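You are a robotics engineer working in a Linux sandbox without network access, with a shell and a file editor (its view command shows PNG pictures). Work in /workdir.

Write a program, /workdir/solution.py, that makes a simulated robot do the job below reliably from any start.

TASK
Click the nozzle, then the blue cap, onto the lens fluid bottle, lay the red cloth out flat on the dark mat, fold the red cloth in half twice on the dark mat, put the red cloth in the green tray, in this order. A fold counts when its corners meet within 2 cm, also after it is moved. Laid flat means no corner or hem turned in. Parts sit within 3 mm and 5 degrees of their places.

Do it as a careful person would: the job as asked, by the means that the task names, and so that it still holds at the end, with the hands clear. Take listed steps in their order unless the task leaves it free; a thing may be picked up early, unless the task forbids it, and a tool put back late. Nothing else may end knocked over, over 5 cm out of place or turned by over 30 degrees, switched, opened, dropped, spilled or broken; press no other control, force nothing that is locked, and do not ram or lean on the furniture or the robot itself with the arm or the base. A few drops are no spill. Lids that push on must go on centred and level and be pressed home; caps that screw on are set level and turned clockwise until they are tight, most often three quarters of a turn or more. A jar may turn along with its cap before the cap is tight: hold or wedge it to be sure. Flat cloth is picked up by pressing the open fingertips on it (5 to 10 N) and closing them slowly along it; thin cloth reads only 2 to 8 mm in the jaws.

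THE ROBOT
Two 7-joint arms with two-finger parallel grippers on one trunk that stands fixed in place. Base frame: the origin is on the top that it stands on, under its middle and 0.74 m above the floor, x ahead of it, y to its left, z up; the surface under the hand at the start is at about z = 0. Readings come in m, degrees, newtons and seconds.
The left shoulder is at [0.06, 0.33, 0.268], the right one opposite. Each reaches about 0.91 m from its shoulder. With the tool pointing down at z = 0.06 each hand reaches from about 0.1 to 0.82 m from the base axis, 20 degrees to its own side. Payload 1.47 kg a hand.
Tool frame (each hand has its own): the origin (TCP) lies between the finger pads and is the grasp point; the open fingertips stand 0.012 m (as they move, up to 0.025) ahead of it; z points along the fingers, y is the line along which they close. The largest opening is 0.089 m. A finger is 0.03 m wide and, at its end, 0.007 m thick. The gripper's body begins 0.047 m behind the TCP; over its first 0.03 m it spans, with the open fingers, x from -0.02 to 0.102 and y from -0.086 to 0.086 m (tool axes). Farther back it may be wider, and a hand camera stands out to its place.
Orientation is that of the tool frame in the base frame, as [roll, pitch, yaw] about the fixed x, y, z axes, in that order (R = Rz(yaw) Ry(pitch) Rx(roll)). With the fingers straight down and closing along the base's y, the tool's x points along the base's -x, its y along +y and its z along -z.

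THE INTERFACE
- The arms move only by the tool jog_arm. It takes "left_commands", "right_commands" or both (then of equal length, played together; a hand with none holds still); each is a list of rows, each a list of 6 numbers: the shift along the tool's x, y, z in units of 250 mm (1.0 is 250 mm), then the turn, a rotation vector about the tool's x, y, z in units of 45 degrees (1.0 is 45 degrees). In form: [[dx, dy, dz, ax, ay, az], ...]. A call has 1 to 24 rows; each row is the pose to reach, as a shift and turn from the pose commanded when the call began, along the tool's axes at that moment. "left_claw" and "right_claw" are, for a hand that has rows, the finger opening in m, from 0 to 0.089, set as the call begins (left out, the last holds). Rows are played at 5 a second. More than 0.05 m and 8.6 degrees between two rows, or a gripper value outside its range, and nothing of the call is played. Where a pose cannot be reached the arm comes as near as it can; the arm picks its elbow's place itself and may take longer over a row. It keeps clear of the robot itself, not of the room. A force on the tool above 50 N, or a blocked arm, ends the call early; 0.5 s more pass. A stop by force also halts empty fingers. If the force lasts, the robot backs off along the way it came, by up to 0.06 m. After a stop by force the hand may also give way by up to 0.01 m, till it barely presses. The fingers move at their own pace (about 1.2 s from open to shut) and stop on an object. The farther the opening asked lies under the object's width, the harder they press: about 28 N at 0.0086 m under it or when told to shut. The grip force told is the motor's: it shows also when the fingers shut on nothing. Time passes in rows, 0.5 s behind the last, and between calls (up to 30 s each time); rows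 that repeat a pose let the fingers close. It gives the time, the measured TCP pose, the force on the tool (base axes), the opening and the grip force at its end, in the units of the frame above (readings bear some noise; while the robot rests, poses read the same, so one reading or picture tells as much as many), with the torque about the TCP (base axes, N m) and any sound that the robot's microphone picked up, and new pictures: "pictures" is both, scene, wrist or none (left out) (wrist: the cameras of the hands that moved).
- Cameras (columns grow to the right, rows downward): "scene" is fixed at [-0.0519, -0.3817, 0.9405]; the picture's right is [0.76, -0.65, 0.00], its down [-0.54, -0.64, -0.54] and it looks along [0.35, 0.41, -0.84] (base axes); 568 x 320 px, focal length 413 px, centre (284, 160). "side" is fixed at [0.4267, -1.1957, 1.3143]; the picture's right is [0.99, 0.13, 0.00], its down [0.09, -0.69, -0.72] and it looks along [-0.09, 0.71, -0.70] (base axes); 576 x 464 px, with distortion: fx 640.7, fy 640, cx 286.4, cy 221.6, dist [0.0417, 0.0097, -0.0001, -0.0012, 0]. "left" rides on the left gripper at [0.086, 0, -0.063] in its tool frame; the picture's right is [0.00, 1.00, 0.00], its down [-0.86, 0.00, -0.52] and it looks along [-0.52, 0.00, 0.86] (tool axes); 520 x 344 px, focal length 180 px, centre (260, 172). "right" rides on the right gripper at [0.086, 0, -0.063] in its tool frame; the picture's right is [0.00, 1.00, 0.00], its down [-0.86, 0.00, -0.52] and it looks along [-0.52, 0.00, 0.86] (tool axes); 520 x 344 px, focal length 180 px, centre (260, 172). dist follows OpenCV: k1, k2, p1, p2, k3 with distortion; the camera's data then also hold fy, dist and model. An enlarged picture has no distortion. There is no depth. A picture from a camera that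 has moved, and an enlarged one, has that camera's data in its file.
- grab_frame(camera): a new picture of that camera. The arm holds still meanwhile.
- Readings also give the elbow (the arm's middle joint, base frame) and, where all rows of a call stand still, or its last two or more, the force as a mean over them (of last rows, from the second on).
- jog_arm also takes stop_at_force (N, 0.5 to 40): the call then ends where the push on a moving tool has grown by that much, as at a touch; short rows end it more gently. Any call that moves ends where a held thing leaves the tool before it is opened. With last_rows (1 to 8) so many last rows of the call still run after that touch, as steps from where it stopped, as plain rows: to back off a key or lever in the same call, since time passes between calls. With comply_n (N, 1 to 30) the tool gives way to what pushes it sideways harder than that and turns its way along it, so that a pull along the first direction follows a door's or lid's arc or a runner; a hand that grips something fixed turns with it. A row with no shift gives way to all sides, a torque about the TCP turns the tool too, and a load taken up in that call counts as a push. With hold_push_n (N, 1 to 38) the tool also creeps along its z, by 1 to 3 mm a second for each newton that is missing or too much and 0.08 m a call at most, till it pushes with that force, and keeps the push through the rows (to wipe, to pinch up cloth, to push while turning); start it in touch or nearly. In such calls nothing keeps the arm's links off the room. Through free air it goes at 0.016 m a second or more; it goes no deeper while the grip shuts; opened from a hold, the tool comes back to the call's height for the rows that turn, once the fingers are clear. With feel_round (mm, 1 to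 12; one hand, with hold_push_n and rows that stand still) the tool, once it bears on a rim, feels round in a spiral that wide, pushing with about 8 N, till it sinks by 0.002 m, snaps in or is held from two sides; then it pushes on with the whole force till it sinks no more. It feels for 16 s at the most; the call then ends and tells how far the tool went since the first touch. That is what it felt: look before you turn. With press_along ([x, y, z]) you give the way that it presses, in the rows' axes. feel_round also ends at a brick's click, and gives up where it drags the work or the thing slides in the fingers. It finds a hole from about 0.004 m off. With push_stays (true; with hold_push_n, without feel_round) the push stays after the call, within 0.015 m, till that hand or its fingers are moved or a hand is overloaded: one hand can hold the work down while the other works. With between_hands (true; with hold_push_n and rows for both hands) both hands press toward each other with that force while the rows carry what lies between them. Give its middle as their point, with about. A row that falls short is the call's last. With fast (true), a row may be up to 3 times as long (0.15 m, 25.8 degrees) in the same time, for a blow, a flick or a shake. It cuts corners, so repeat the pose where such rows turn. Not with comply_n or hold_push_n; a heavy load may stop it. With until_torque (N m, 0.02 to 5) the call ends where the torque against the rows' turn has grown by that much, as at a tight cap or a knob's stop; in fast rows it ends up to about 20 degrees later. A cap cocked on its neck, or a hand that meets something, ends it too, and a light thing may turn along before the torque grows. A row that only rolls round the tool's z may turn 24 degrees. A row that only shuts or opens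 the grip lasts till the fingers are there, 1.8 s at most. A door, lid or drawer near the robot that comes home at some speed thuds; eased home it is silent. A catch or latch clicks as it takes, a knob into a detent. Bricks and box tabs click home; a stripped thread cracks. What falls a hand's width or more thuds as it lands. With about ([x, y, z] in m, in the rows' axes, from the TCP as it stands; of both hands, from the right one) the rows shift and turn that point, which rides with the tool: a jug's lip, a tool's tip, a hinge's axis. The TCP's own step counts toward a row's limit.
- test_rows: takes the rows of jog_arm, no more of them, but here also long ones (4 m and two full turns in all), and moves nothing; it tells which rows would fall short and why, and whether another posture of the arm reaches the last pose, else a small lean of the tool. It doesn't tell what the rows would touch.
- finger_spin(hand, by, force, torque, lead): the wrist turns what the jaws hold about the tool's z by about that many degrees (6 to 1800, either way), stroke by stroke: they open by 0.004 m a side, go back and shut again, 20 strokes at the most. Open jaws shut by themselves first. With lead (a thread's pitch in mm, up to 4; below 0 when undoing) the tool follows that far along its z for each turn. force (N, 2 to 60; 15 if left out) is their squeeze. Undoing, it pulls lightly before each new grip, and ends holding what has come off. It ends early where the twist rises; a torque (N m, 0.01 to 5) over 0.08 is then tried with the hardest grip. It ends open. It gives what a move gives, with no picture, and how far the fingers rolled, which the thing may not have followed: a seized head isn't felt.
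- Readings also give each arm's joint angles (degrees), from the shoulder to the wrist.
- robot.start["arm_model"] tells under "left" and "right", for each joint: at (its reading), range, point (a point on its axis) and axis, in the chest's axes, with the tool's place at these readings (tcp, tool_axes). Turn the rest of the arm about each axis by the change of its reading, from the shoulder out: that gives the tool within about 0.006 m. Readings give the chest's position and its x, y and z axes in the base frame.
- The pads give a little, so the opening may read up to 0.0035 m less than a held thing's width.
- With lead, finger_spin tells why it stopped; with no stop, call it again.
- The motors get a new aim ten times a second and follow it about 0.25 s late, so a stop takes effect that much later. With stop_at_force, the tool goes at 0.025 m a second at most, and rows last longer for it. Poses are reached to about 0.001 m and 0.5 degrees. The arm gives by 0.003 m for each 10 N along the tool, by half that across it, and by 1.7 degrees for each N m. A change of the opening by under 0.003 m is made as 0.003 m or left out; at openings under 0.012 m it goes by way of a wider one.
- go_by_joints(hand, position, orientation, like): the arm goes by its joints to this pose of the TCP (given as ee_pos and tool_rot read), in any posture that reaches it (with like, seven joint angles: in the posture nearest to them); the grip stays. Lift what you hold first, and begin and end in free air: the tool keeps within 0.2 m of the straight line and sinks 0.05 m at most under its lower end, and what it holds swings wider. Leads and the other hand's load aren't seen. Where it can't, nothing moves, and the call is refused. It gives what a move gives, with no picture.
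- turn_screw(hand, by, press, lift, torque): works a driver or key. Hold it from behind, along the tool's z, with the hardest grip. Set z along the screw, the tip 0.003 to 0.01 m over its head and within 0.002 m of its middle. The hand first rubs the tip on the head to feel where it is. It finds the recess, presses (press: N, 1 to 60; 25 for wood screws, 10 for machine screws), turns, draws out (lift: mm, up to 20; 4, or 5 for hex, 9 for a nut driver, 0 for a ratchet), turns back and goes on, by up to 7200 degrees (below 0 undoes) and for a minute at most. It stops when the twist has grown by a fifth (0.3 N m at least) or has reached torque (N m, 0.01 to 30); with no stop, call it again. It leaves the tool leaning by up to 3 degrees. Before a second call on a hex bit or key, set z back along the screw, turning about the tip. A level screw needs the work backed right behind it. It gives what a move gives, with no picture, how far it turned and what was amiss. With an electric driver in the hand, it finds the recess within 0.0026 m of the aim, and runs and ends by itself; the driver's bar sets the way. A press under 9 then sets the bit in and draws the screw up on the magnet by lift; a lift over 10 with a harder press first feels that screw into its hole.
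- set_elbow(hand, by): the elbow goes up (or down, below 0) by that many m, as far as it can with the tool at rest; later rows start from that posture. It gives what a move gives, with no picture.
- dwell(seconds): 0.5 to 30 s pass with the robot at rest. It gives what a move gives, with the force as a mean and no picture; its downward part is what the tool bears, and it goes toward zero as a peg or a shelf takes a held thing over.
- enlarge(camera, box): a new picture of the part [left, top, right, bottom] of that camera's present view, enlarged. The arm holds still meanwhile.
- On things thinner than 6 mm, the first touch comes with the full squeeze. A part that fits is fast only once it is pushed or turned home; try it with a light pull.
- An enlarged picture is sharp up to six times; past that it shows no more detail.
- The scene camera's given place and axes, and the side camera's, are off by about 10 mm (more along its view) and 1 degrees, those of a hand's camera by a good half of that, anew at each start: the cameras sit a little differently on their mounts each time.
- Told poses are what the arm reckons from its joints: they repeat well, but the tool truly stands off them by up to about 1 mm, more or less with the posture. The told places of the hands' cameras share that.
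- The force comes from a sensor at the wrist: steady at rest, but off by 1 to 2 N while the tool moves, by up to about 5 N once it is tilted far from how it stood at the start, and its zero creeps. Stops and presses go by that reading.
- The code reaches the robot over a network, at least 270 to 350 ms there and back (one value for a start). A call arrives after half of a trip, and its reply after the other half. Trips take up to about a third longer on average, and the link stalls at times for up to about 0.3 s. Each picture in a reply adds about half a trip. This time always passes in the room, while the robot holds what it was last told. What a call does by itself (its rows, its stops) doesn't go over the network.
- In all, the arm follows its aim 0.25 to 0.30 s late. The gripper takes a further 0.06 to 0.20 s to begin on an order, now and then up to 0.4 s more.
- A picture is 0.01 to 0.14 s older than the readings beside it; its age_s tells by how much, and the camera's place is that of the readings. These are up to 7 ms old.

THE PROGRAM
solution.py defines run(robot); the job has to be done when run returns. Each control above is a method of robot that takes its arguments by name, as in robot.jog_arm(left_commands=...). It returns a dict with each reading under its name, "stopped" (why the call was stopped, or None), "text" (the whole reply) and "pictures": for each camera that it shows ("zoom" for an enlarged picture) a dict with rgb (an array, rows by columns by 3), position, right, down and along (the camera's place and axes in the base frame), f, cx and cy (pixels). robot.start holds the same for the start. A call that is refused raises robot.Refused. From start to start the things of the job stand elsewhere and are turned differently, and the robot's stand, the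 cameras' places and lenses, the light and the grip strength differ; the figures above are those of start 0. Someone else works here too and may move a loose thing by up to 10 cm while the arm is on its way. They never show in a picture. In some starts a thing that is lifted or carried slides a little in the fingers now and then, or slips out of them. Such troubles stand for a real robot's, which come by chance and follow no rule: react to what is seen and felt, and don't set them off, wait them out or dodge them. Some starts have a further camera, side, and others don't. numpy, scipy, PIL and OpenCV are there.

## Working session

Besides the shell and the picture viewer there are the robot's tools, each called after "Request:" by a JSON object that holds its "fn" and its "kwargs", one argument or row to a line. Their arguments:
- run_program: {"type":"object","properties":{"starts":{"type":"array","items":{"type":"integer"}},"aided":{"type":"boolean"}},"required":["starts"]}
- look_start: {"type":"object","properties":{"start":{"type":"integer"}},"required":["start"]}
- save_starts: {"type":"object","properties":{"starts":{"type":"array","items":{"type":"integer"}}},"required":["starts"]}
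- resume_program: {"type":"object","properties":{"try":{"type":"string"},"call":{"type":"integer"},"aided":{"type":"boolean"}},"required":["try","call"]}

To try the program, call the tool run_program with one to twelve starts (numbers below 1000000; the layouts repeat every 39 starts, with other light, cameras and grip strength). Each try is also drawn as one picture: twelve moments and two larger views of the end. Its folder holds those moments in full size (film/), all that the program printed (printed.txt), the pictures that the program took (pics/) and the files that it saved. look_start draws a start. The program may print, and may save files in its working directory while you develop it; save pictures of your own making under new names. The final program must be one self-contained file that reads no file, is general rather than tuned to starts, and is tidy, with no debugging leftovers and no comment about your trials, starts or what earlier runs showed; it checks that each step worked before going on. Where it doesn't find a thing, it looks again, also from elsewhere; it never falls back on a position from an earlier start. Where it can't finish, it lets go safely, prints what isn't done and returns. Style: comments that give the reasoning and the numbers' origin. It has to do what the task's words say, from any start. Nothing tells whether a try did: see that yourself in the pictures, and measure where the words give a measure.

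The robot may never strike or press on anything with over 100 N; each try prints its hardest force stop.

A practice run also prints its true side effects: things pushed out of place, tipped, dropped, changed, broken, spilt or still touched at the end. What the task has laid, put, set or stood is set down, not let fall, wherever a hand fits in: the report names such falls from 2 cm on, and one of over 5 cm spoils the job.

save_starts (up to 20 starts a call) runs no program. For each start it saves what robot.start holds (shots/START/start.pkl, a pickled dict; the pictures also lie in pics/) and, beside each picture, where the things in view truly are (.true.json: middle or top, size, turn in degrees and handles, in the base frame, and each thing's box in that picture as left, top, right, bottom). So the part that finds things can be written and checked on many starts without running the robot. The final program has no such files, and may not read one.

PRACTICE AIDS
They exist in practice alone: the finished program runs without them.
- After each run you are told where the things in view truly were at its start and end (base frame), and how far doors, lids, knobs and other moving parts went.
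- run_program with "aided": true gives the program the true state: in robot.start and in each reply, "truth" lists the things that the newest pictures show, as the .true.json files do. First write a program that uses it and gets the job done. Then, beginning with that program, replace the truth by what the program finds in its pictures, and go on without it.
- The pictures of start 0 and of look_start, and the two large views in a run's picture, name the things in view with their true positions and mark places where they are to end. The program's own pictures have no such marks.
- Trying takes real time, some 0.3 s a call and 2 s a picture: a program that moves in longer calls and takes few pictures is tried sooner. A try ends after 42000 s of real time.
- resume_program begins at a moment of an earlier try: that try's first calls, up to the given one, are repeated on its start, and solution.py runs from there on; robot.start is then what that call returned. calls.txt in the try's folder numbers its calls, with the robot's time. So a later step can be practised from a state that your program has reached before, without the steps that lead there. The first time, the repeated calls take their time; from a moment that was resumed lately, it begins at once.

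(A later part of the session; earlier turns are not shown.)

View /workdir/views/s.png

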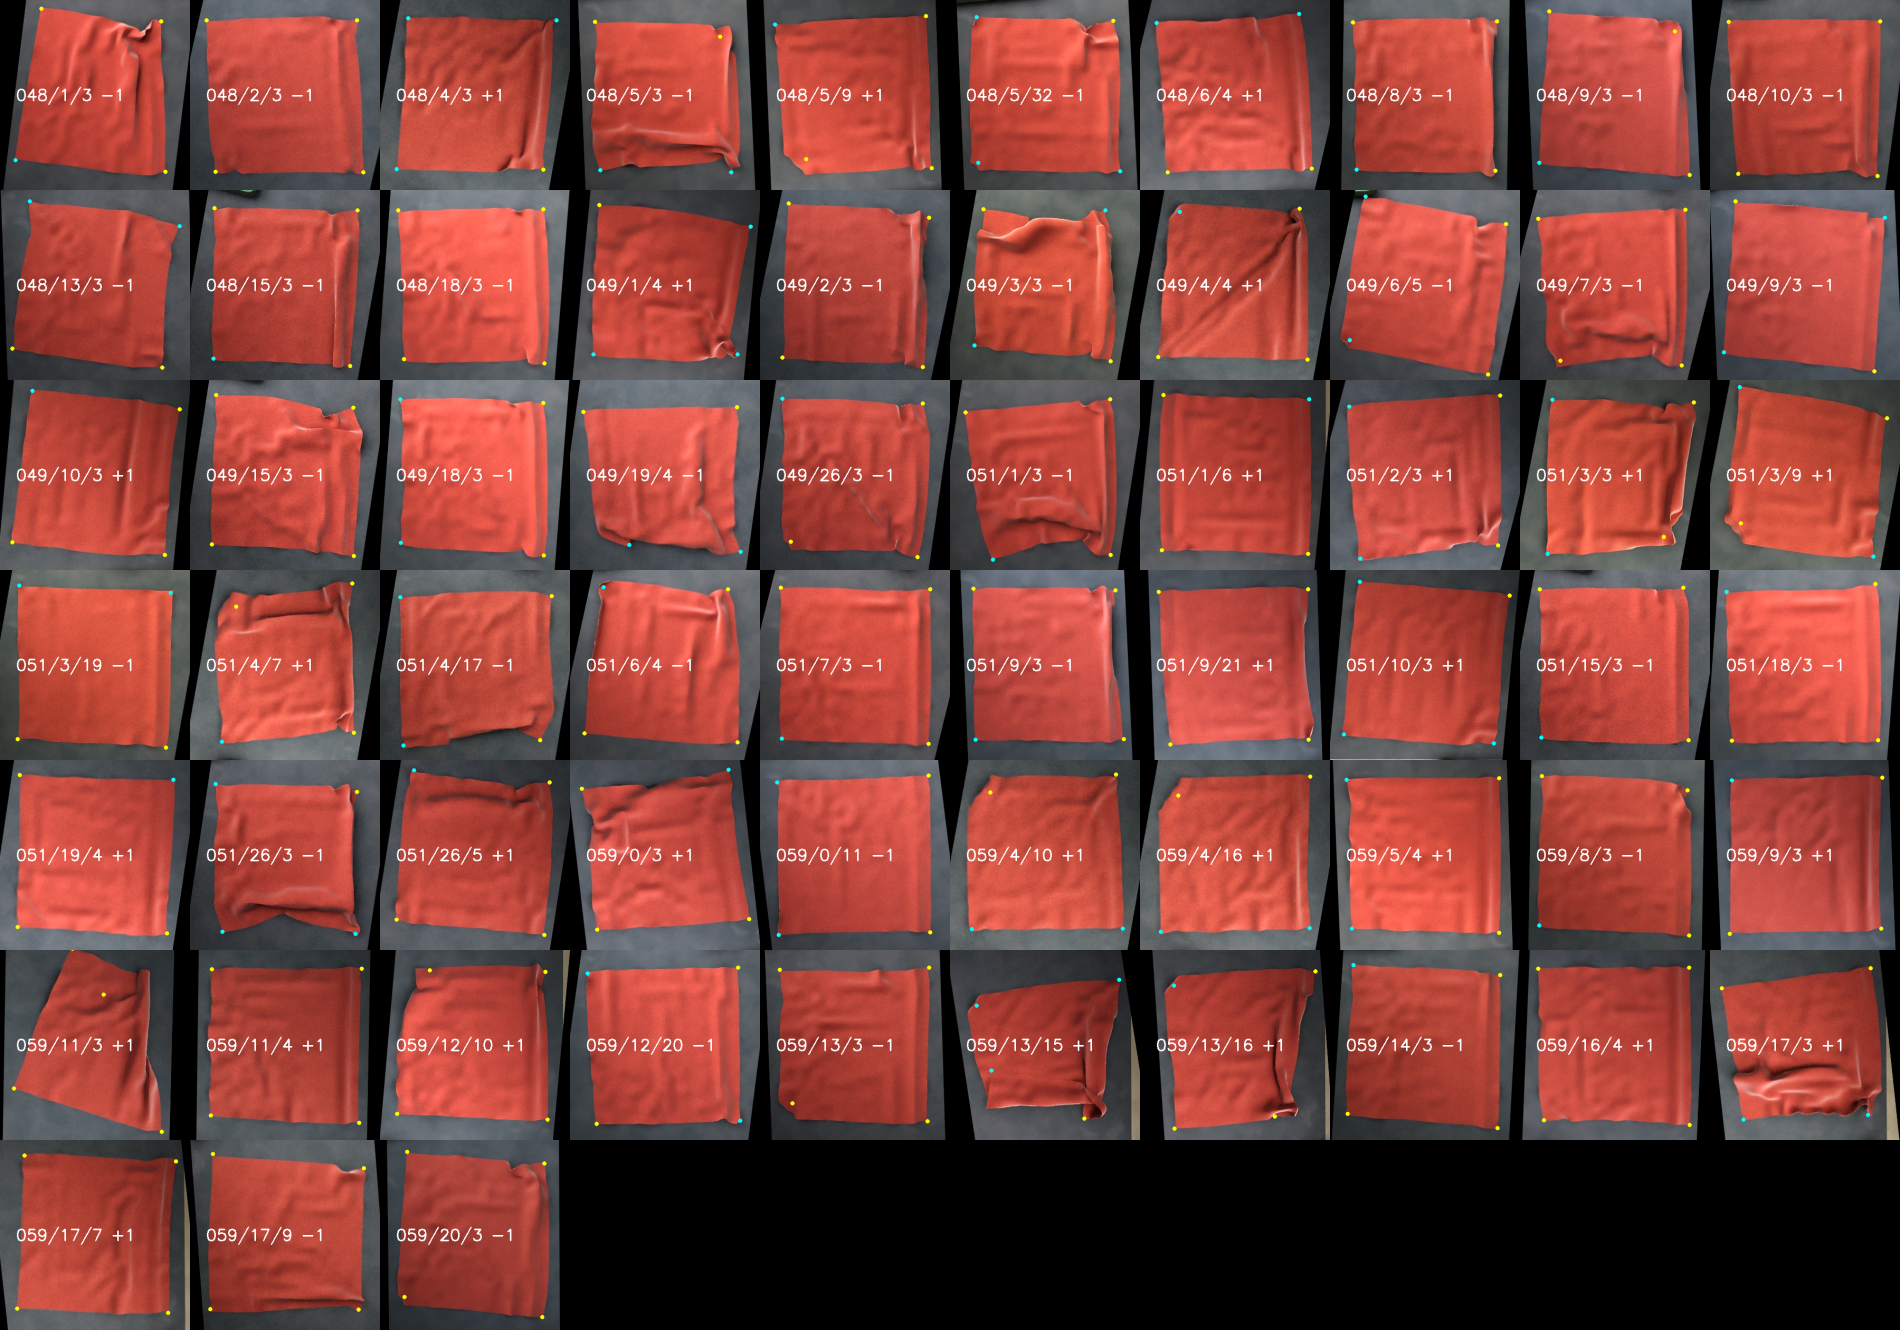

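```bash
cd /workdir && awk '/^LOOK 12 /,/^LOOK 13 /' runs/059_start11/log.txt | sed -E 's/J\[[^]]*\]//g; s/real[0-9]+//' | cut -c1-230; grep -n -B3 -A2 -E 'above 50|force on the tool|[5-9][0-9] N' runs/059_start17/log.txt | sed -E 's/real[0-9]+//' | cut -c1-330 | head -12
```

```text
LOOK 12 flat call 241 t 504.5 area 1.019 open 0.98 top 0.009 sides [283. 294. 297. 296.] miss [1. 6. 5. 4.] d [288, 294, 296, 283, 410, 412] [(2, 96), (3, 93), (0, 108), (1, 91)] hems [280. 285. 291. 293.]
FAULTS [(9, 1, 0.02), (9, 3, 0.98)]
SWEEP room 0.022 left [0.3051 0.3352] [0.2426 0.3365]
  #242 go_by_joints t508.2  {'hand': 'left'} | l n0 [0.275, 0.3378, 0.1997] F[-0.5, -1.0, 0.0] w0.089 g0.1  
  #243 go_by_joints t511.0  {'hand': 'right'} | r n0 [0.3046, 0.0111, 0.2003] F[-0.7, -0.6, -0.1] w0.089 g0.1  
  #244 go_by_joints t513.5  {'hand': 'right'} | r n0 [0.5232, 0.3198, 0.1997] F[-1.3, 0.0, -0.3] w0.089 g0.0  
  #245 jog_arm t516.1  {'left_claw': 0.012, 'right_claw': 0.012} | l n5 [0.304, 0.3349, 0.0502] F[-0.4, -0.9, -0.1] w0.0125 g0.1  | r n5 [0.4933, 0.3222, 0.0516] F[-1.0, -0.2, -0.2] w0.0122 g0.0  
  #246 jog_arm t518.3  {'stop_at_force': 3} | l n9 [0.3043, 0.335, 0.0263] F[-0.7, -0.6, 2.0] w0.0122 g0.0  stopped in row 7 (left hand): the force on the tool changed by as much as was asked; the commanded pose now lies on the ro
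  #247 jog_arm t520.5  {'stop_at_force': 3} | r n9 [0.4938, 0.3221, 0.0309] F[-1.2, -0.1, 0.7] w0.0115 g0.0  stopped in row 6 (right hand): the force on the tool changed by as much as was asked; the commanded pose now lies on the 
  #248 jog_arm t522.0  {'hold_push_n': 8} | r n3 [0.4962, 0.3251, 0.0295] F[-1.3, -1.3, 4.2] w0.0122 g0.0  
  #249 jog_arm t523.2  {'hold_push_n': 3} | l n2 [0.3054, 0.335, 0.0262] F[-1.7, -0.7, 6.6] w0.0122 g0.1  
  #250 jog_arm t526.5  {'hold_push_n': 3} | l n9 [0.2462, 0.3368, 0.0291] F[6.9, -0.4, 0.0] w0.0122 g1.9  
  #251 jog_arm t528.1  {} | l n3 [0.2455, 0.3371, 0.0689] F[7.0, -0.5, -0.7] w0.0122 g1.0  | r n3 [0.4881, 0.3263, 0.062] F[-8.6, -0.4, -0.2] w0.0122 g0.0  
  #252 jog_arm t530.0  {'left_claw': 0.089, 'right_claw': 0.089} | l n4 [0.2313, 0.3362, 0.1993] F[1.3, -0.7, -0.5] w0.089 g0.1  | r n4 [0.5062, 0.3247, 0.2035] F[-2.4, 0.0, -0.1] w0.089 g0.0  
  #253 go_by_joints t532.5  {'hand': 'right'} | r n0 [0.2945, 0.0186, 0.2005] F[-0.5, -0.3, 0.2] w0.089 g0.0  
  #254 go_by_joints t535.2  {'hand': 'right'} | r n0 [0.3303, -0.2695, 0.2998] F[-0.6, -0.7, 0.0] w0.089 g0.1  
  #255 go_by_joints t537.4  {'hand': 'left'} | l n0 [0.333, 0.2016, 0.3375] F[-0.4, -0.7, -0.1] w0.089 g0.0  
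LOOK 13 flat call 257 t 537.4 area 0.420 open 0.41 top 0.023 sides [280. 120. 300. 122.] miss [ 1. 21.  3. -2.] d [149, 295, 22, 280, 265, 301] [(None, 91), (3, 149), (2, 172), (None, 90), (0, 112), (None, 88), (1, 95)] hems [283.
26-TEST every row is in reach
27-WAY -1
28-  #29 jog_arm t62.5  {'left_claw': 0.045, 'right_claw': 0.045} | l n5 [0.1778, -0.219, 0.051] F[-0.2, -0.2, 0.0] w0.0452 g0.1 J[78, 31, -1, 106, 1, 44, -114] | r n5 [0.2225, -0.3548, 0.05] F[0.2, -0.1, 0.0] w0.0449 g0.1 J[-14, -30, 5, 176, 5, 49, -1] 
29:  #30 jog_arm t64.6  {'stop_at_force': 3} | l n9 [0.1775, -0.2198, 0.0287] F[0.0, 0.2, 0.9] w0.0452 g0.6 J[78, 33, 0, 106, 0, 41, -114] stopped in row 6 (left hand): the force on the tool changed by as much as was asked; the commanded pose now lies on the row's line, as far along as the tool got
30:  #31 jog_arm t66.7  {'stop_at_force': 3} | r n9 [0.2231, -0.355, 0.0281] F[0.4, -0.4, 2.4] w0.0449 g0.1 J[-14, -24, 5, 177, 5, 42, -1] stopped in row 6 (right hand): the force on the tool changed by as much as was asked; the commanded pose now lies on the row's line, as far along as the tool got
31-  #32 jog_arm t70.2  {'hold_push_n': 6, 'left_claw': 0.0055, 'right_claw': 0.0055} | l n2 [0.178, -0.2224, 0.0285] F[-0.2, -1.0, 6.2] w0.0079 g8.5 J[78, 34, 0, 106, 0, 41, -114] | r n2 [0.2236, -0.3547, 0.0294] F[0.1, 1.3, 6.1] w0.0056 g2.3 J[-14, -24, 5, 177, 5, 42, -1] 
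32-  #33 jog_arm t76.1  {'left_claw': 0.0, 'right_claw': 0.0} | l n1 [0.178, -0.2227, 0.0285] F[0.0, -1.6, 5.7] w0.0079 g8.4 J[78, 34, 0, 106, 0, 41, -114] | r n1 [0.2229, -0.354, 0.0286] F[0.1, 3.0, 4.9] w0.002 g27.9 J[-13, -23, 5, 177, 5, 42, -1] 
--
34-PINCH [('left', 0.002, 27.9), ('right', 0.002, 27.6)]
35-  #35 jog_arm t83.5  {} | l n24 [0.4581, 0.2034, 0.3815] F[-0.6, -9.6, -1.5] w0.002 g27.5 J[44, -12, -23, 104, -4, 88, -129] | r n24 [0.4665, 0.0668, 0.3796] F[0.8, 9.8, 1.1] w0.0023 g28.0 J[-22, 2, 66, 99, 6, 59, 67] 
36-  #36 jog_arm t84.9  {} | l n3 [0.529, 0.3088, 0.3816] F[-0.9, -7.6, -0.7] w0.002 g27.7 J[37, -1, -34, 93, 0, 88, -148] | r n3 [0.5298, 0.1744, 0.3803] F[0.7, 7.5, 1.4] w0.002 g28.0 J[13, 33, 52, 67, -30, 66, 91] 
37:  #37 jog_arm t86.3  {'stop_at_force': 2} | l n20 [0.5295, 0.3065, 0.3816] F[-0.8, -3.5, -0.7] w0.002 g27.8 J[37, -1, -34, 92, 0, 88, -147] | r n20 [0.5283, 0.1747, 0.3797] F[0.5, 3.5, 0.5] w0.002 g28.2 J[13, 32, 52, 69, -30, 65, 91] stopped in row 2 (left hand): the force on the tool changed by as much as was asked; the comm
```

```bash
cd /workdir && ls && wc -l dev/*.py && cat build.sh && cat dev/main.py
```

```text
__pycache__
build.sh
dev
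pics
queue.txt
runs
shots
solution.py
start0
tools
views
    37 dev/aid.py
    13 dev/aid2.py
    33 dev/aid3.py
   347 dev/assemble.py
   344 dev/assemble_v4.py
   147 dev/bench.py
   126 dev/bench_v4.py
   207 dev/cloth.py
   176 dev/cloth_v2.py
   184 dev/cloth_v3.py
   179 dev/cloth_v4.py
   208 dev/cloth_v5.py
   213 dev/cloth_v6.py
   150 dev/clothsee.py
   152 dev/clothsee_v1.py
    40 dev/devtools.py
    23 dev/e1.py
    24 dev/e2.py
    24 dev/e3.py
    18 dev/e4.py
   412 dev/flatten.py
   284 dev/flatten_v2.py
   302 dev/flatten_v4.py
   319 dev/flatten_v5.py
   363 dev/flatten_v6.py
   370 dev/flatten_v7.py
   388 dev/flatten_v8.py
   273 dev/fold.py
    86 dev/fold2x.py
   281 dev/fold_v10.py
   281 dev/fold_v11.py
   173 dev/fold_v2.py
   193 dev/fold_v3.py
   247 dev/fold_v4.py
   256 dev/fold_v5.py
   251 dev/fold_v6.py
   247 dev/fold_v7.py
   265 dev/fold_v8.py
   248 dev/fold_v9.py
    93 dev/hooks.py
    92 dev/lib0.py
    64 dev/main.py
    60 dev/main_v1.py
   233 dev/motion.py
   215 dev/motion_v4.py
   410 dev/old_cloth.py
    34 dev/r10.py
    17 dev/r11.py
    46 dev/r12.py
     9 dev/r13.py
    26 dev/r14.py
    57 dev/r15.py
    48 dev/r16.py
    34 dev/r17.py
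    37 dev/r18.py
    42 dev/r19.py
    52 dev/r20.py
    78 dev/r21.py
     2 dev/r22.py
    40 dev/r23.py
    28 dev/r24.py
    44 dev/r25.py
    45 dev/r26.py
    25 dev/r27.py
     3 dev/r6.py
     9 dev/r7.py
    27 dev/r8.py
    43 dev/r9.py
    21 dev/res.py
    20 dev/res2.py
    77 dev/space.py
    75 dev/space_v4.py
   137 dev/things.py
   226 dev/vision.py
    37 dev/x1.py
    18 dev/x2.py
    34 dev/x3.py
    56 dev/x4.py
   133 dev/x5.py
   110 dev/x6.py
    69 dev/x7.py
    34 dev/xbase.py
 10844 total
#!/bin/sh
# ./build.sh rNN  -> dev build;  ./build.sh clean -> final build
cd /workdir; f=""; for p in motion vision space clothsee things bench assemble cloth flatten fold main; do f="$f dev/$p.py"; done
if [ "$1" = clean ]; then cat $f | grep -v '#DEV' | sed -e 's/view(tag=[^)]*)/view()/' -e 's/def view(self, tag="")/def view(self)/' > solution.py; python3 tools/names.py solution.py all
else for p in devtools aid3 hooks "$@"; do f="$f dev/$p.py"; done; cat $f > solution.py; python3 tools/names.py solution.py; fi
python3 -m py_compile solution.py


def cloth_into_tray(bench, done):
    """Lay the cloth flat, fold it and stow it. A fold that comes out askew is opened and made anew."""
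    flattener, folder = Flattener(bench), Folder(bench)
    for _ in range(10):
        del done[2:]
        shape = flattener.lay_flat(folder.loose)
        done.append(STEPS[2])
        result(folder, shape, "flat")  #DEV
        try:
            shape, front = folder.fold_twice(shape)
            result(folder, shape, "packet")  #DEV
            if shape.box[1] < 0.175: probe_data(folder, shape, (-25, 14, 22, 30, 40, 80))  #DEV
            if not shape.is_packet():
                raise Setback("the second fold is askew")
            done.append(STEPS[3])
            shape = folder.stow(shape, front)
            if not shape.is_packet() or bench.room.tray.outside(shape.line).max() > 0.005:
                raise Setback("the packet has slipped on its way to the tray")
            if again(bench): raise Setback("again")  #DEV
            return done.append(STEPS[4])
        except Setback as setback:
            print("Trying again:", setback)
    raise Failed("the cloth's corners would not meet")


def clear_hands(bench):
    """Set down whatever a hand still holds, and take both hands up and aside."""
    for hand in HANDS:
        try:
            if 0.0006 < bench.opening(hand) < 0.03:
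                bench.touch(hand, bench.aim[hand])
                bench.stay([hand], 2, claw=0.045)
            bench.rise([hand], max(CLEAR, bench.aim[hand].z))
        except bench.robot.Refused as refusal:
            print(f"The {hand} hand can't rise: {refusal}")
    for hand in HANDS:
        bench.park(hand)


STEPS = ("click the nozzle onto the bottle", "click the blue cap on", "lay the cloth out flat",
         "fold the cloth twice", "put the cloth in the tray")


def run(robot):
    robot = Spy(robot)  #DEV
    bench, done = Bench(robot), []
    try:
        bench.survey()
        assembler = Assembler(bench)
        for part, step in zip((NOZZLE, CAP), STEPS):
            if skip_assembly(bench): done.append(step); continue  #DEV
            assembler.fit(part)
            check(assembler, "DONE")  #DEV
            done.append(step)
        # The search for the cloth begins on the right hand's side of the table.
        bench.room.things["cloth"] = bench.room.mat.middle + (-0.1, -0.45)
        cloth_into_tray(bench, done)
    except (Failed, robot.Refused) as problem:
        print(f"Stopped: {problem}. Not done: {'; '.join(STEPS[len(done):])}.")
    except Exception: LOG("EXC", traceback.format_exc()); print("BUG")  #DEV
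    clear_hands(bench)
    finish(bench)  #DEV
```

```bash
cd /workdir && cat dev/motion.py && cat dev/cloth.py
```

```text
import collections
import itertools
import re

import cv2
import numpy as np
from scipy import ndimage, optimize
from scipy.spatial.transform import Rotation

HANDS = ("left", "right")
OTHER = {"left": "right", "right": "left"}
SHOULDER = {"left": np.array([0.06, 0.33, 0.268]), "right": np.array([0.06, -0.33, 0.268])}
ROW_TIME = 0.2      # rows are played at 5 a second
MAX_ROWS = 24       # rows in one call
OPEN = 0.089        # largest opening of the jaws


class Failed(Exception):
    """A step did not work; the message says which."""


class Setback(Exception):
    """A move on the cloth went amiss; the hands are free again, and it can be tried anew."""


def unit(v):
    v = np.asarray(v, float)
    return v / max(np.linalg.norm(v), 1e-12)


def dist(a, b):
    return float(np.linalg.norm(np.subtract(a, b)))


def azimuth(v):
    return float(np.degrees(np.arctan2(v[1], v[0])))


def heading(degrees):
    return np.array([np.cos(np.radians(degrees)), np.sin(np.radians(degrees))])


def left_of(v):
    return np.array([-v[1], v[0]])


def wrap(degrees, period=360.0):
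    return (degrees + period / 2) % period - period / 2


class Pose:
    """A pose of the tool: the TCP, the azimuth of the camera's side (yaw), and a lean.

    The yaw is not wrapped, so it also says which way round the wrist has to turn. The lean is a
    level vector, in degrees, toward which the fingers point away from straight down.
    """

    def __init__(self, xy, z, yaw, lean=(0.0, 0.0)):
        self.p = np.array([xy[0], xy[1], z], float)
        self.yaw = float(yaw)
        self.lean = np.array(lean, float)

    @property
    def xy(self):
        return self.p[:2]

    @property
    def z(self):
        return self.p[2]

    @property
    def R(self):
        tip = Rotation.from_rotvec([self.lean[1], -self.lean[0], 0.0], degrees=True)
        return (tip * Rotation.from_euler("xyz", [180, 0, self.yaw], degrees=True)).as_matrix()

    @staticmethod
    def from_matrix(p, R, yaw_near):
        lean = unit(R[:2, 2]) * np.degrees(np.arccos(np.clip(-R[2, 2], -1, 1)))
        upright = Rotation.from_rotvec([-lean[1], lean[0], 0.0], degrees=True).as_matrix() @ R
        return Pose(p, p[2], yaw_near + wrap(azimuth(upright[:, 0]) - yaw_near), lean)

    def but(self, xy=None, z=None, yaw=None, lean=None):
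        return Pose(self.xy if xy is None else xy, self.z if z is None else z,
                    self.yaw if yaw is None else yaw, self.lean if lean is None else lean)

    def toward(self, other, t):
        p = self.p + (other.p - self.p) * t
        return Pose(p, p[2], self.yaw + (other.yaw - self.yaw) * t,
                    self.lean + (other.lean - self.lean) * t)


def arm_azimuth(hand, xy):
    return azimuth(np.asarray(xy)[:2] - SHOULDER[hand][:2])


def arm_radius(hand, xy):
    return dist(np.asarray(xy)[:2], SHOULDER[hand][:2])


def wrist_yaw(hand, xy, yaw, period=360.0):
    """The equal of this yaw that leaves the last joint nearest the middle of its range."""
    middle = arm_azimuth(hand, xy)
    return middle + wrap(yaw - middle, period)


def stretch(hand, pose):
    """Distance from shoulder to wrist centre (arm model: 0.247 m up the tool, 0.076 m inward)."""
    along = pose.R[:, 2]
    flange = pose.p - 0.247 * along - SHOULDER[hand]
    return float(np.linalg.norm(flange - 0.076 * unit(flange - along * (flange @ along))))


def within_reach(hand, pose):
    """The pose, leant outward or inward as far as the arm needs.

    By the arm model the wrist can be 0.135 to 0.649 m from the shoulder; these limits leave some bend.
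    """
    outward = heading(arm_azimuth(hand, pose.xy)) * (1 if stretch(hand, pose) > 0.4 else -1)
    for lean in range(0, 70, 2):
        leant = pose.but(lean=pose.lean + outward * lean)
        if 0.155 < stretch(hand, leant) < 0.62:
            break
    return leant


class Arms:
    """The robot's two arms, moved in base coordinates."""

    def __init__(self, robot):
        self.robot = robot
        self.reading = robot.start
        self.aim = {hand: self.measured(hand) for hand in HANDS}
        self.pushed = set()
        self.snaps = 0

    def note(self, reply):
        if "left_ee_pos" in reply:
            self.reading = reply
            self.snaps += reply["text"].count("snap")
        return reply

    def measured(self, hand):
        p = np.array(self.reading[hand + "_ee_pos"], float)
        R = Rotation.from_euler("xyz", self.reading[hand + "_tool_rot"], degrees=True).as_matrix()
        # The last joint tells which turn the wrist is on; the two arms are mirror images.
        joint = self.reading[hand + "_joint angles"][6]
        return Pose.from_matrix(p, R, arm_azimuth(hand, p) + (joint if hand == "left" else -joint))

    def opening(self, hand):
        return self.reading[hand + "_grip_width"]

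    def force(self, hand):
        return np.array(self.reading[hand + "_contact_force"], float)

    def rows(self, hand, poses):
        p, R = self.aim[hand].p, self.aim[hand].R
        return [[*map(float, R.T @ (pose.p - p) / 0.25),
                 *map(float, Rotation.from_matrix(R.T @ pose.R).as_rotvec(degrees=True) / 45)]
                for pose in poses]

    def play(self, paths, claw=None, **options):
        """Play equally long lists of poses, one a row. True if they were all reached."""
        first = 0
        while first < len(next(iter(paths.values()))):
            call = dict(options)
            for hand, path in paths.items():
                call[hand + "_commands"] = self.rows(hand, path[first:first + MAX_ROWS])
                if claw is not None and first == 0:
                    call[hand + "_claw"] = float(claw)
            reply = self.note(self.robot.jog_arm(**call))
            cut = bool(reply["stopped"]) or "out of reach" in reply["text"]
            for hand, path in paths.items():
                # A held push leaves the commanded pose deeper than the tool, by an untold amount;
                # the two agree again once the tool has been moved into free air.
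                last = path[first:first + MAX_ROWS][-1]
                if "hold_push_n" in options:
                    self.pushed.add(hand)
                    last = self.measured(hand)
                elif hand in self.pushed and last.z > self.aim[hand].z + 0.01:
                    self.pushed.remove(hand)
                    last = self.measured(hand)
                self.aim[hand] = self.measured(hand) if cut else last
            # The robot also tells of a lost thing when fingers merely come off one; the grips are checked afterwards.
            lost = re.search(r"row (\d+) [^:]*: the held thing left", reply["text"])
            if lost:
                rest = {hand: path[first + int(lost[1]) - 1:] for hand, path in paths.items()}
                lead = self.paths({hand: path[0] for hand, path in rest.items()}, 0.15, 30)
                return self.play({hand: lead[hand] + rest[hand][1:] for hand in paths}, **options)
            if cut:
                return False
            first += MAX_ROWS
        return True

    def paths(self, goals, speed, turn):
        """Rows that go through poses (a pose or a list for each hand) in straight lines, the hands in step."""
        paths = {hand: [self.aim[hand]] for hand in goals}
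        for leg in zip(*(goal if isinstance(goal, list) else [goal] for goal in goals.values())):
            starts = [path[-1] for path in paths.values()]
            seconds = max(max(dist(a.p, b.p) / speed, (abs(a.yaw - b.yaw) + dist(a.lean, b.lean)) / turn)
                          for a, b in zip(starts, leg))
            count = max(1, int(np.ceil(seconds / ROW_TIME)))
            for path, a, b in zip(paths.values(), starts, leg):
                path += [a.toward(b, step / count) for step in range(1, count + 1)]
        return {hand: path[1:] for hand, path in paths.items()}

    def move(self, goals, speed=0.22, turn=40.0, rest=0, **options):
        """Go through poses at so many m and degrees a second, and rest for so many rows."""
        return self.play({hand: path + path[-1:] * rest for hand, path in self.paths(goals, speed, turn).items()}, **options)

    def can_go(self, goals):
        """Whether the robot, by its own reckoning, could go through these poses from here."""
        reply = self.robot.test_rows(**{hand + "_commands": self.rows(hand, path) for hand, path in goals.items()})
        LOG("TEST", reply["text"][:230])  #DEV
        return "would fall short" not in reply["text"]

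    def swing(self, hand, pose):
        """Go through free air by the joints, to the posture with the elbow straight up.

        Left to themselves over many moves, the elbows wander outward until they meet a wall.
        """
        side = 1 if hand == "right" else -1
        bearing, radius = arm_azimuth(hand, pose.xy), arm_radius(hand, pose.xy)
        # Shoulder, elbow and wrist pitch need only be rough; these hold for a hand held high.
        like = [side * bearing, 170 * (radius - 0.47), 0, 195 - 190 * radius, 0, 75, side * (bearing - pose.yaw)]
        turn = Rotation.from_matrix(pose.R).as_euler("xyz", degrees=True)
        reply = self.note(self.robot.go_by_joints(hand=hand, position=pose.p.tolist(), orientation=turn.tolist(),
                                                  like=[float(angle) for angle in like]))
        self.aim[hand] = self.measured(hand)
        self.pushed.discard(hand)
        return not reply["stopped"]

    def stay(self, hands, rows=1, **options):
        return self.play({hand: [self.aim[hand]] * rows for hand in hands}, **options)

# The cloth bends in lengths of about 15 mm. Fingers set this far apart raise a sharp ridge even when
# they stand 7 mm off; from 50 mm a piece may wedge flat across the jaws, and at 34 mm none rises.
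RIDGE = 0.043


def midpoint(poses):
    return (poses["left"].xy + poses["right"].xy) / 2


def bearing(poses):
    """Azimuth of the line from the right hand to the left."""
    return azimuth(poses["left"].xy - poses["right"].xy)


def width(poses):
    return dist(poses["left"].xy, poses["right"].xy)


def carried(poses, middle, z, turn=0.0, wider=0.0):
    """Two hands moved as one body: turned about their middle, which goes to a new place."""
    spin = np.array([heading(turn), left_of(heading(turn))]).T
    offsets = {hand: spin @ (pose.xy - midpoint(poses)) for hand, pose in poses.items()}
    return {hand: Pose(middle + offsets[hand] + unit(offsets[hand]) * wider / 2, z, pose.yaw + turn, spin @ pose.lean)
            for hand, pose in poses.items()}


def tipped(pose, lean, height):
    """The hand leant further about its fingertips, which go to this height."""
    leant = pose.but(lean=pose.lean + lean)
    p = np.array([*(pose.p + FINGERTIP * pose.R[:, 2])[:2], height]) - FINGERTIP * leant.R[:, 2]
    return leant.but(xy=p, z=p[2])


def upright(poses):
    return {hand: pose.but(lean=(0, 0)) for hand, pose in poses.items()}


def eased(poses):
    """The poses, leant as far as the arms need to reach them and to keep clear of each other."""
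    poses = {hand: within_reach(hand, pose) for hand, pose in poses.items()}
    if len(poses) < 2:
        return poses
    # It is the wrist of the arm that is stretched out the more that can keep back.
    hand = "right" if arm_radius("right", poses["right"].xy) > arm_radius("left", poses["left"].xy) - 0.15 else "left"
    pose, other = poses[hand], body(OTHER[hand], poses[OTHER[hand]])
    way = heading(arm_azimuth(hand, pose.xy) + (25 if hand == "right" else -10))
    for lean in range(0, 25, 3):
        leant = tipped(pose, way * lean, pose.z + FINGERTIP * pose.R[2, 2])
        if gap(other, body(hand, leant)) > (0.008 if hand == "right" else 0.025):
            break
    return {**poses, hand: leant}


def above(poses):
    """Where hands come to their grips and leave them: high over them, and close hands 6 cm farther apart."""
    if len(poses) == 2:
        return eased(carried(poses, midpoint(poses), CLEAR, wider=np.clip(0.27 - width(poses), 0, 0.06)))
    return {hand: within_reach(hand, pose.but(z=CLEAR)) for hand, pose in poses.items()}


def by_hand(steps):
    """A list of steps, each with a pose for every hand at work, as a list of poses for each hand."""
    steps = [eased(step) for step in steps]
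    return {hand: [step[hand] for step in steps] for hand in steps[0]}


def strain(poses):
    """A small cost for leaning and for wrists far from the middle of their range, in m of room."""
    return sum(np.linalg.norm(pose.lean) / 5000 + abs(pose.yaw - arm_azimuth(hand, pose.xy)) / 100000
               for hand, pose in poses.items())


class ClothWork:
    """What all work on the cloth needs: seeing it, pinching it and letting it go."""

    def __init__(self, bench):
        self.bench, self.room = bench, bench.room
        self.trail = []

    def view(self, tag=""):
        """The cloth's shape, from above and enlarged."""
        bench, mat = self.bench, self.room.mat
        around = self.room.things["cloth"]
        for turn in (20, -25, 70, 0):
            hand = "right" if around[1] < mat.middle[1] - 0.24 else "left"
            yaw = arm_azimuth(hand, around) + (turn if hand == "left" else -turn)
            picture = bench.look(hand, around, 0.42, yaw)
            shape = find_cloth(picture, mat, around, 0.4, 0.002)
            if shape is None:
                around = mat.middle if hand == "right" else mat.middle - (0.1, 0.45)
                continue
            around = self.room.things["cloth"] = shape.middle
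            if shape.whole:
                break
        if shape is None:
            raise Failed("the red cloth is nowhere in sight")
        picture = bench.close_up(hand, picture, at_height(shape.line, 0.002))
        shape = find_cloth(picture, mat, shape.middle, 0.26) or shape
        label(self, shape, picture, hand, tag)  #DEV
        return shape

    def hover(self, poses):
        """Bring the hands over their grips, first the one with the freer way; a hand with none waits aside."""
        bench, over = self.bench, above(poses)

        def room(hand):
            return gap(body(hand, over[hand]), body(OTHER[hand], bench.aim[OTHER[hand]]))

        for hand in HANDS:
            if hand not in poses or (len(poses) == 2 and max(map(room, HANDS)) < 0.08):
                bench.park(hand)
        if not all(bench.go(hand, over[hand]) for hand in sorted(over, key=room, reverse=True)):
            raise Setback("a hand could not get over the cloth")

    def set_on(self, poses, opening, thickness=0.012):
        """Set the fingertips, opened so far, on the cloth."""
        low = {hand: pose.but(z=0.05) for hand, pose in poses.items()}
        self.bench.move(low, claw=opening, rest=1)
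        if self.shortfall(low) > 0.008:
            self.withdraw(poses)
            raise Setback("a hand could not get down to the cloth")
        for hand, pose in poses.items():
            self.bench.touch(hand, pose, thickness)
        self.trail = [{hand: self.bench.aim[hand].but(z=0.05) for hand in HANDS}]

    def shortfall(self, poses):
        return max(dist(self.bench.aim[hand].p, pose.p) for hand, pose in poses.items())

    def carry(self, steps, **options):
        """Take the held cloth through these steps. If the arms can't, it goes back the way it came and is let go."""
        self.bench.move(by_hand(steps), **options)
        off = [self.shortfall(eased(step)) for step in steps]
        if off[-1] < 0.012:
            self.trail += steps
            return
        back = [{hand: step[hand] for hand in steps[0]} for step in self.trail + steps[:int(np.argmin(off))]][::-1]
        self.bench.move(by_hand(back), speed=0.12)
        self.unpinch(list(steps[0]))
        raise Setback("the arms could not go all the way with the cloth")

    def nip(self, poses, opening, push, rows):
        """Set the open fingertips on the cloth, press for so many rows, and shut them; returns the hands that hold it."""
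        self.set_on(poses, opening)
        if rows:
            self.bench.stay(poses, rows, hold_push_n=push)
        self.bench.stay(poses, 2, hold_push_n=push, claw=0.0055)
        return self.shut(poses)

    def pinch(self, poses):
        """Pinch up the top layer of cloth under each hand; returns the hands that hold it.

        Shut before the push has built up, the fingers take only the top layer. A hand that gets
        nothing tries once more: wider, firmer and a little farther in.
        """
        held = self.nip(poses, 0.045, 6, 0)
        empty = {hand: pose.but(xy=pose.xy + 0.007 * unit(self.room.things["cloth"] - pose.xy))
                 for hand, pose in poses.items() if hand not in held}
        if empty:
            self.nip(empty, 0.06, 9, 2)
        return self.holding(poses)

    def draw_in(self, poses, push, steps=3, start=RIDGE, stop=0.0055):
        """Close the fingers in steps along the cloth, under a push that has built up before."""
        for opening in np.linspace(start, stop, steps + 1)[1:]:
            self.bench.move({hand: pose.but(z=self.bench.aim[hand].z) for hand, pose in poses.items()},
                            rest=1, hold_push_n=push, claw=opening)

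    def shut(self, hands):
        self.bench.stay(hands, claw=0.0)
        self.bench.shift(hands, up=0.02, speed=0.1, rest=1)
        LOG("PINCH", [(h, self.bench.opening(h), self.bench.reading[h + "_grasp_force"]) for h in hands])  #DEV
        return self.holding(hands)

    def holding(self, hands):
        # One layer of cloth reads about 1 mm in the jaws.
        return [hand for hand in hands if self.bench.opening(hand) > 0.0006]

    def unpinch(self, hands, way=(0.0, 0.0), over=0.004, opening=0.055):
        """Open under a light push, the rear finger standing still: that draws the ridge out flat again."""
        bench, goals = self.bench, {}
        bench.move({hand: bench.aim[hand].but(z=FINGERTIP + over) for hand in hands}, speed=0.1)
        bench.stay(hands, 2, hold_push_n=5)
        for hand in hands:
            pose = bench.aim[hand]
            jaws = heading(pose.yaw + 90)
            goals[hand] = pose.but(xy=pose.xy + jaws * 0.45 * opening * np.clip(1.6 * jaws @ way, -1, 1))
        bench.move(goals, speed=0.03, rest=2, claw=opening, hold_push_n=5)
        self.withdraw(hands)

    def withdraw(self, hands):
        self.bench.shift(hands, up=0.04, speed=0.1)
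        self.bench.move(above({hand: self.bench.aim[hand] for hand in hands}), claw=OPEN)

    def grip_room(self, poses):
        """The least room that the hands have at these grips and on their way down to them."""
        room = self.room.margin(poses)
        return min(room, self.room.margin(above(poses)) + 0.005) if room > -0.01 else room

    def path_room(self, steps):
        """The least room that the hands, and the cloth that hangs between them, have along a path."""
        room = []
        for step in steps:
            line = np.linspace(step["left"].xy, step["right"].xy, 12)
            near = np.linalg.norm(line - self.room.things["bottle"], axis=1).min()
            room += [self.room.margin(eased(step)), near - 0.05 if step["left"].z < 0.35 else 1]
        return min(room)
```

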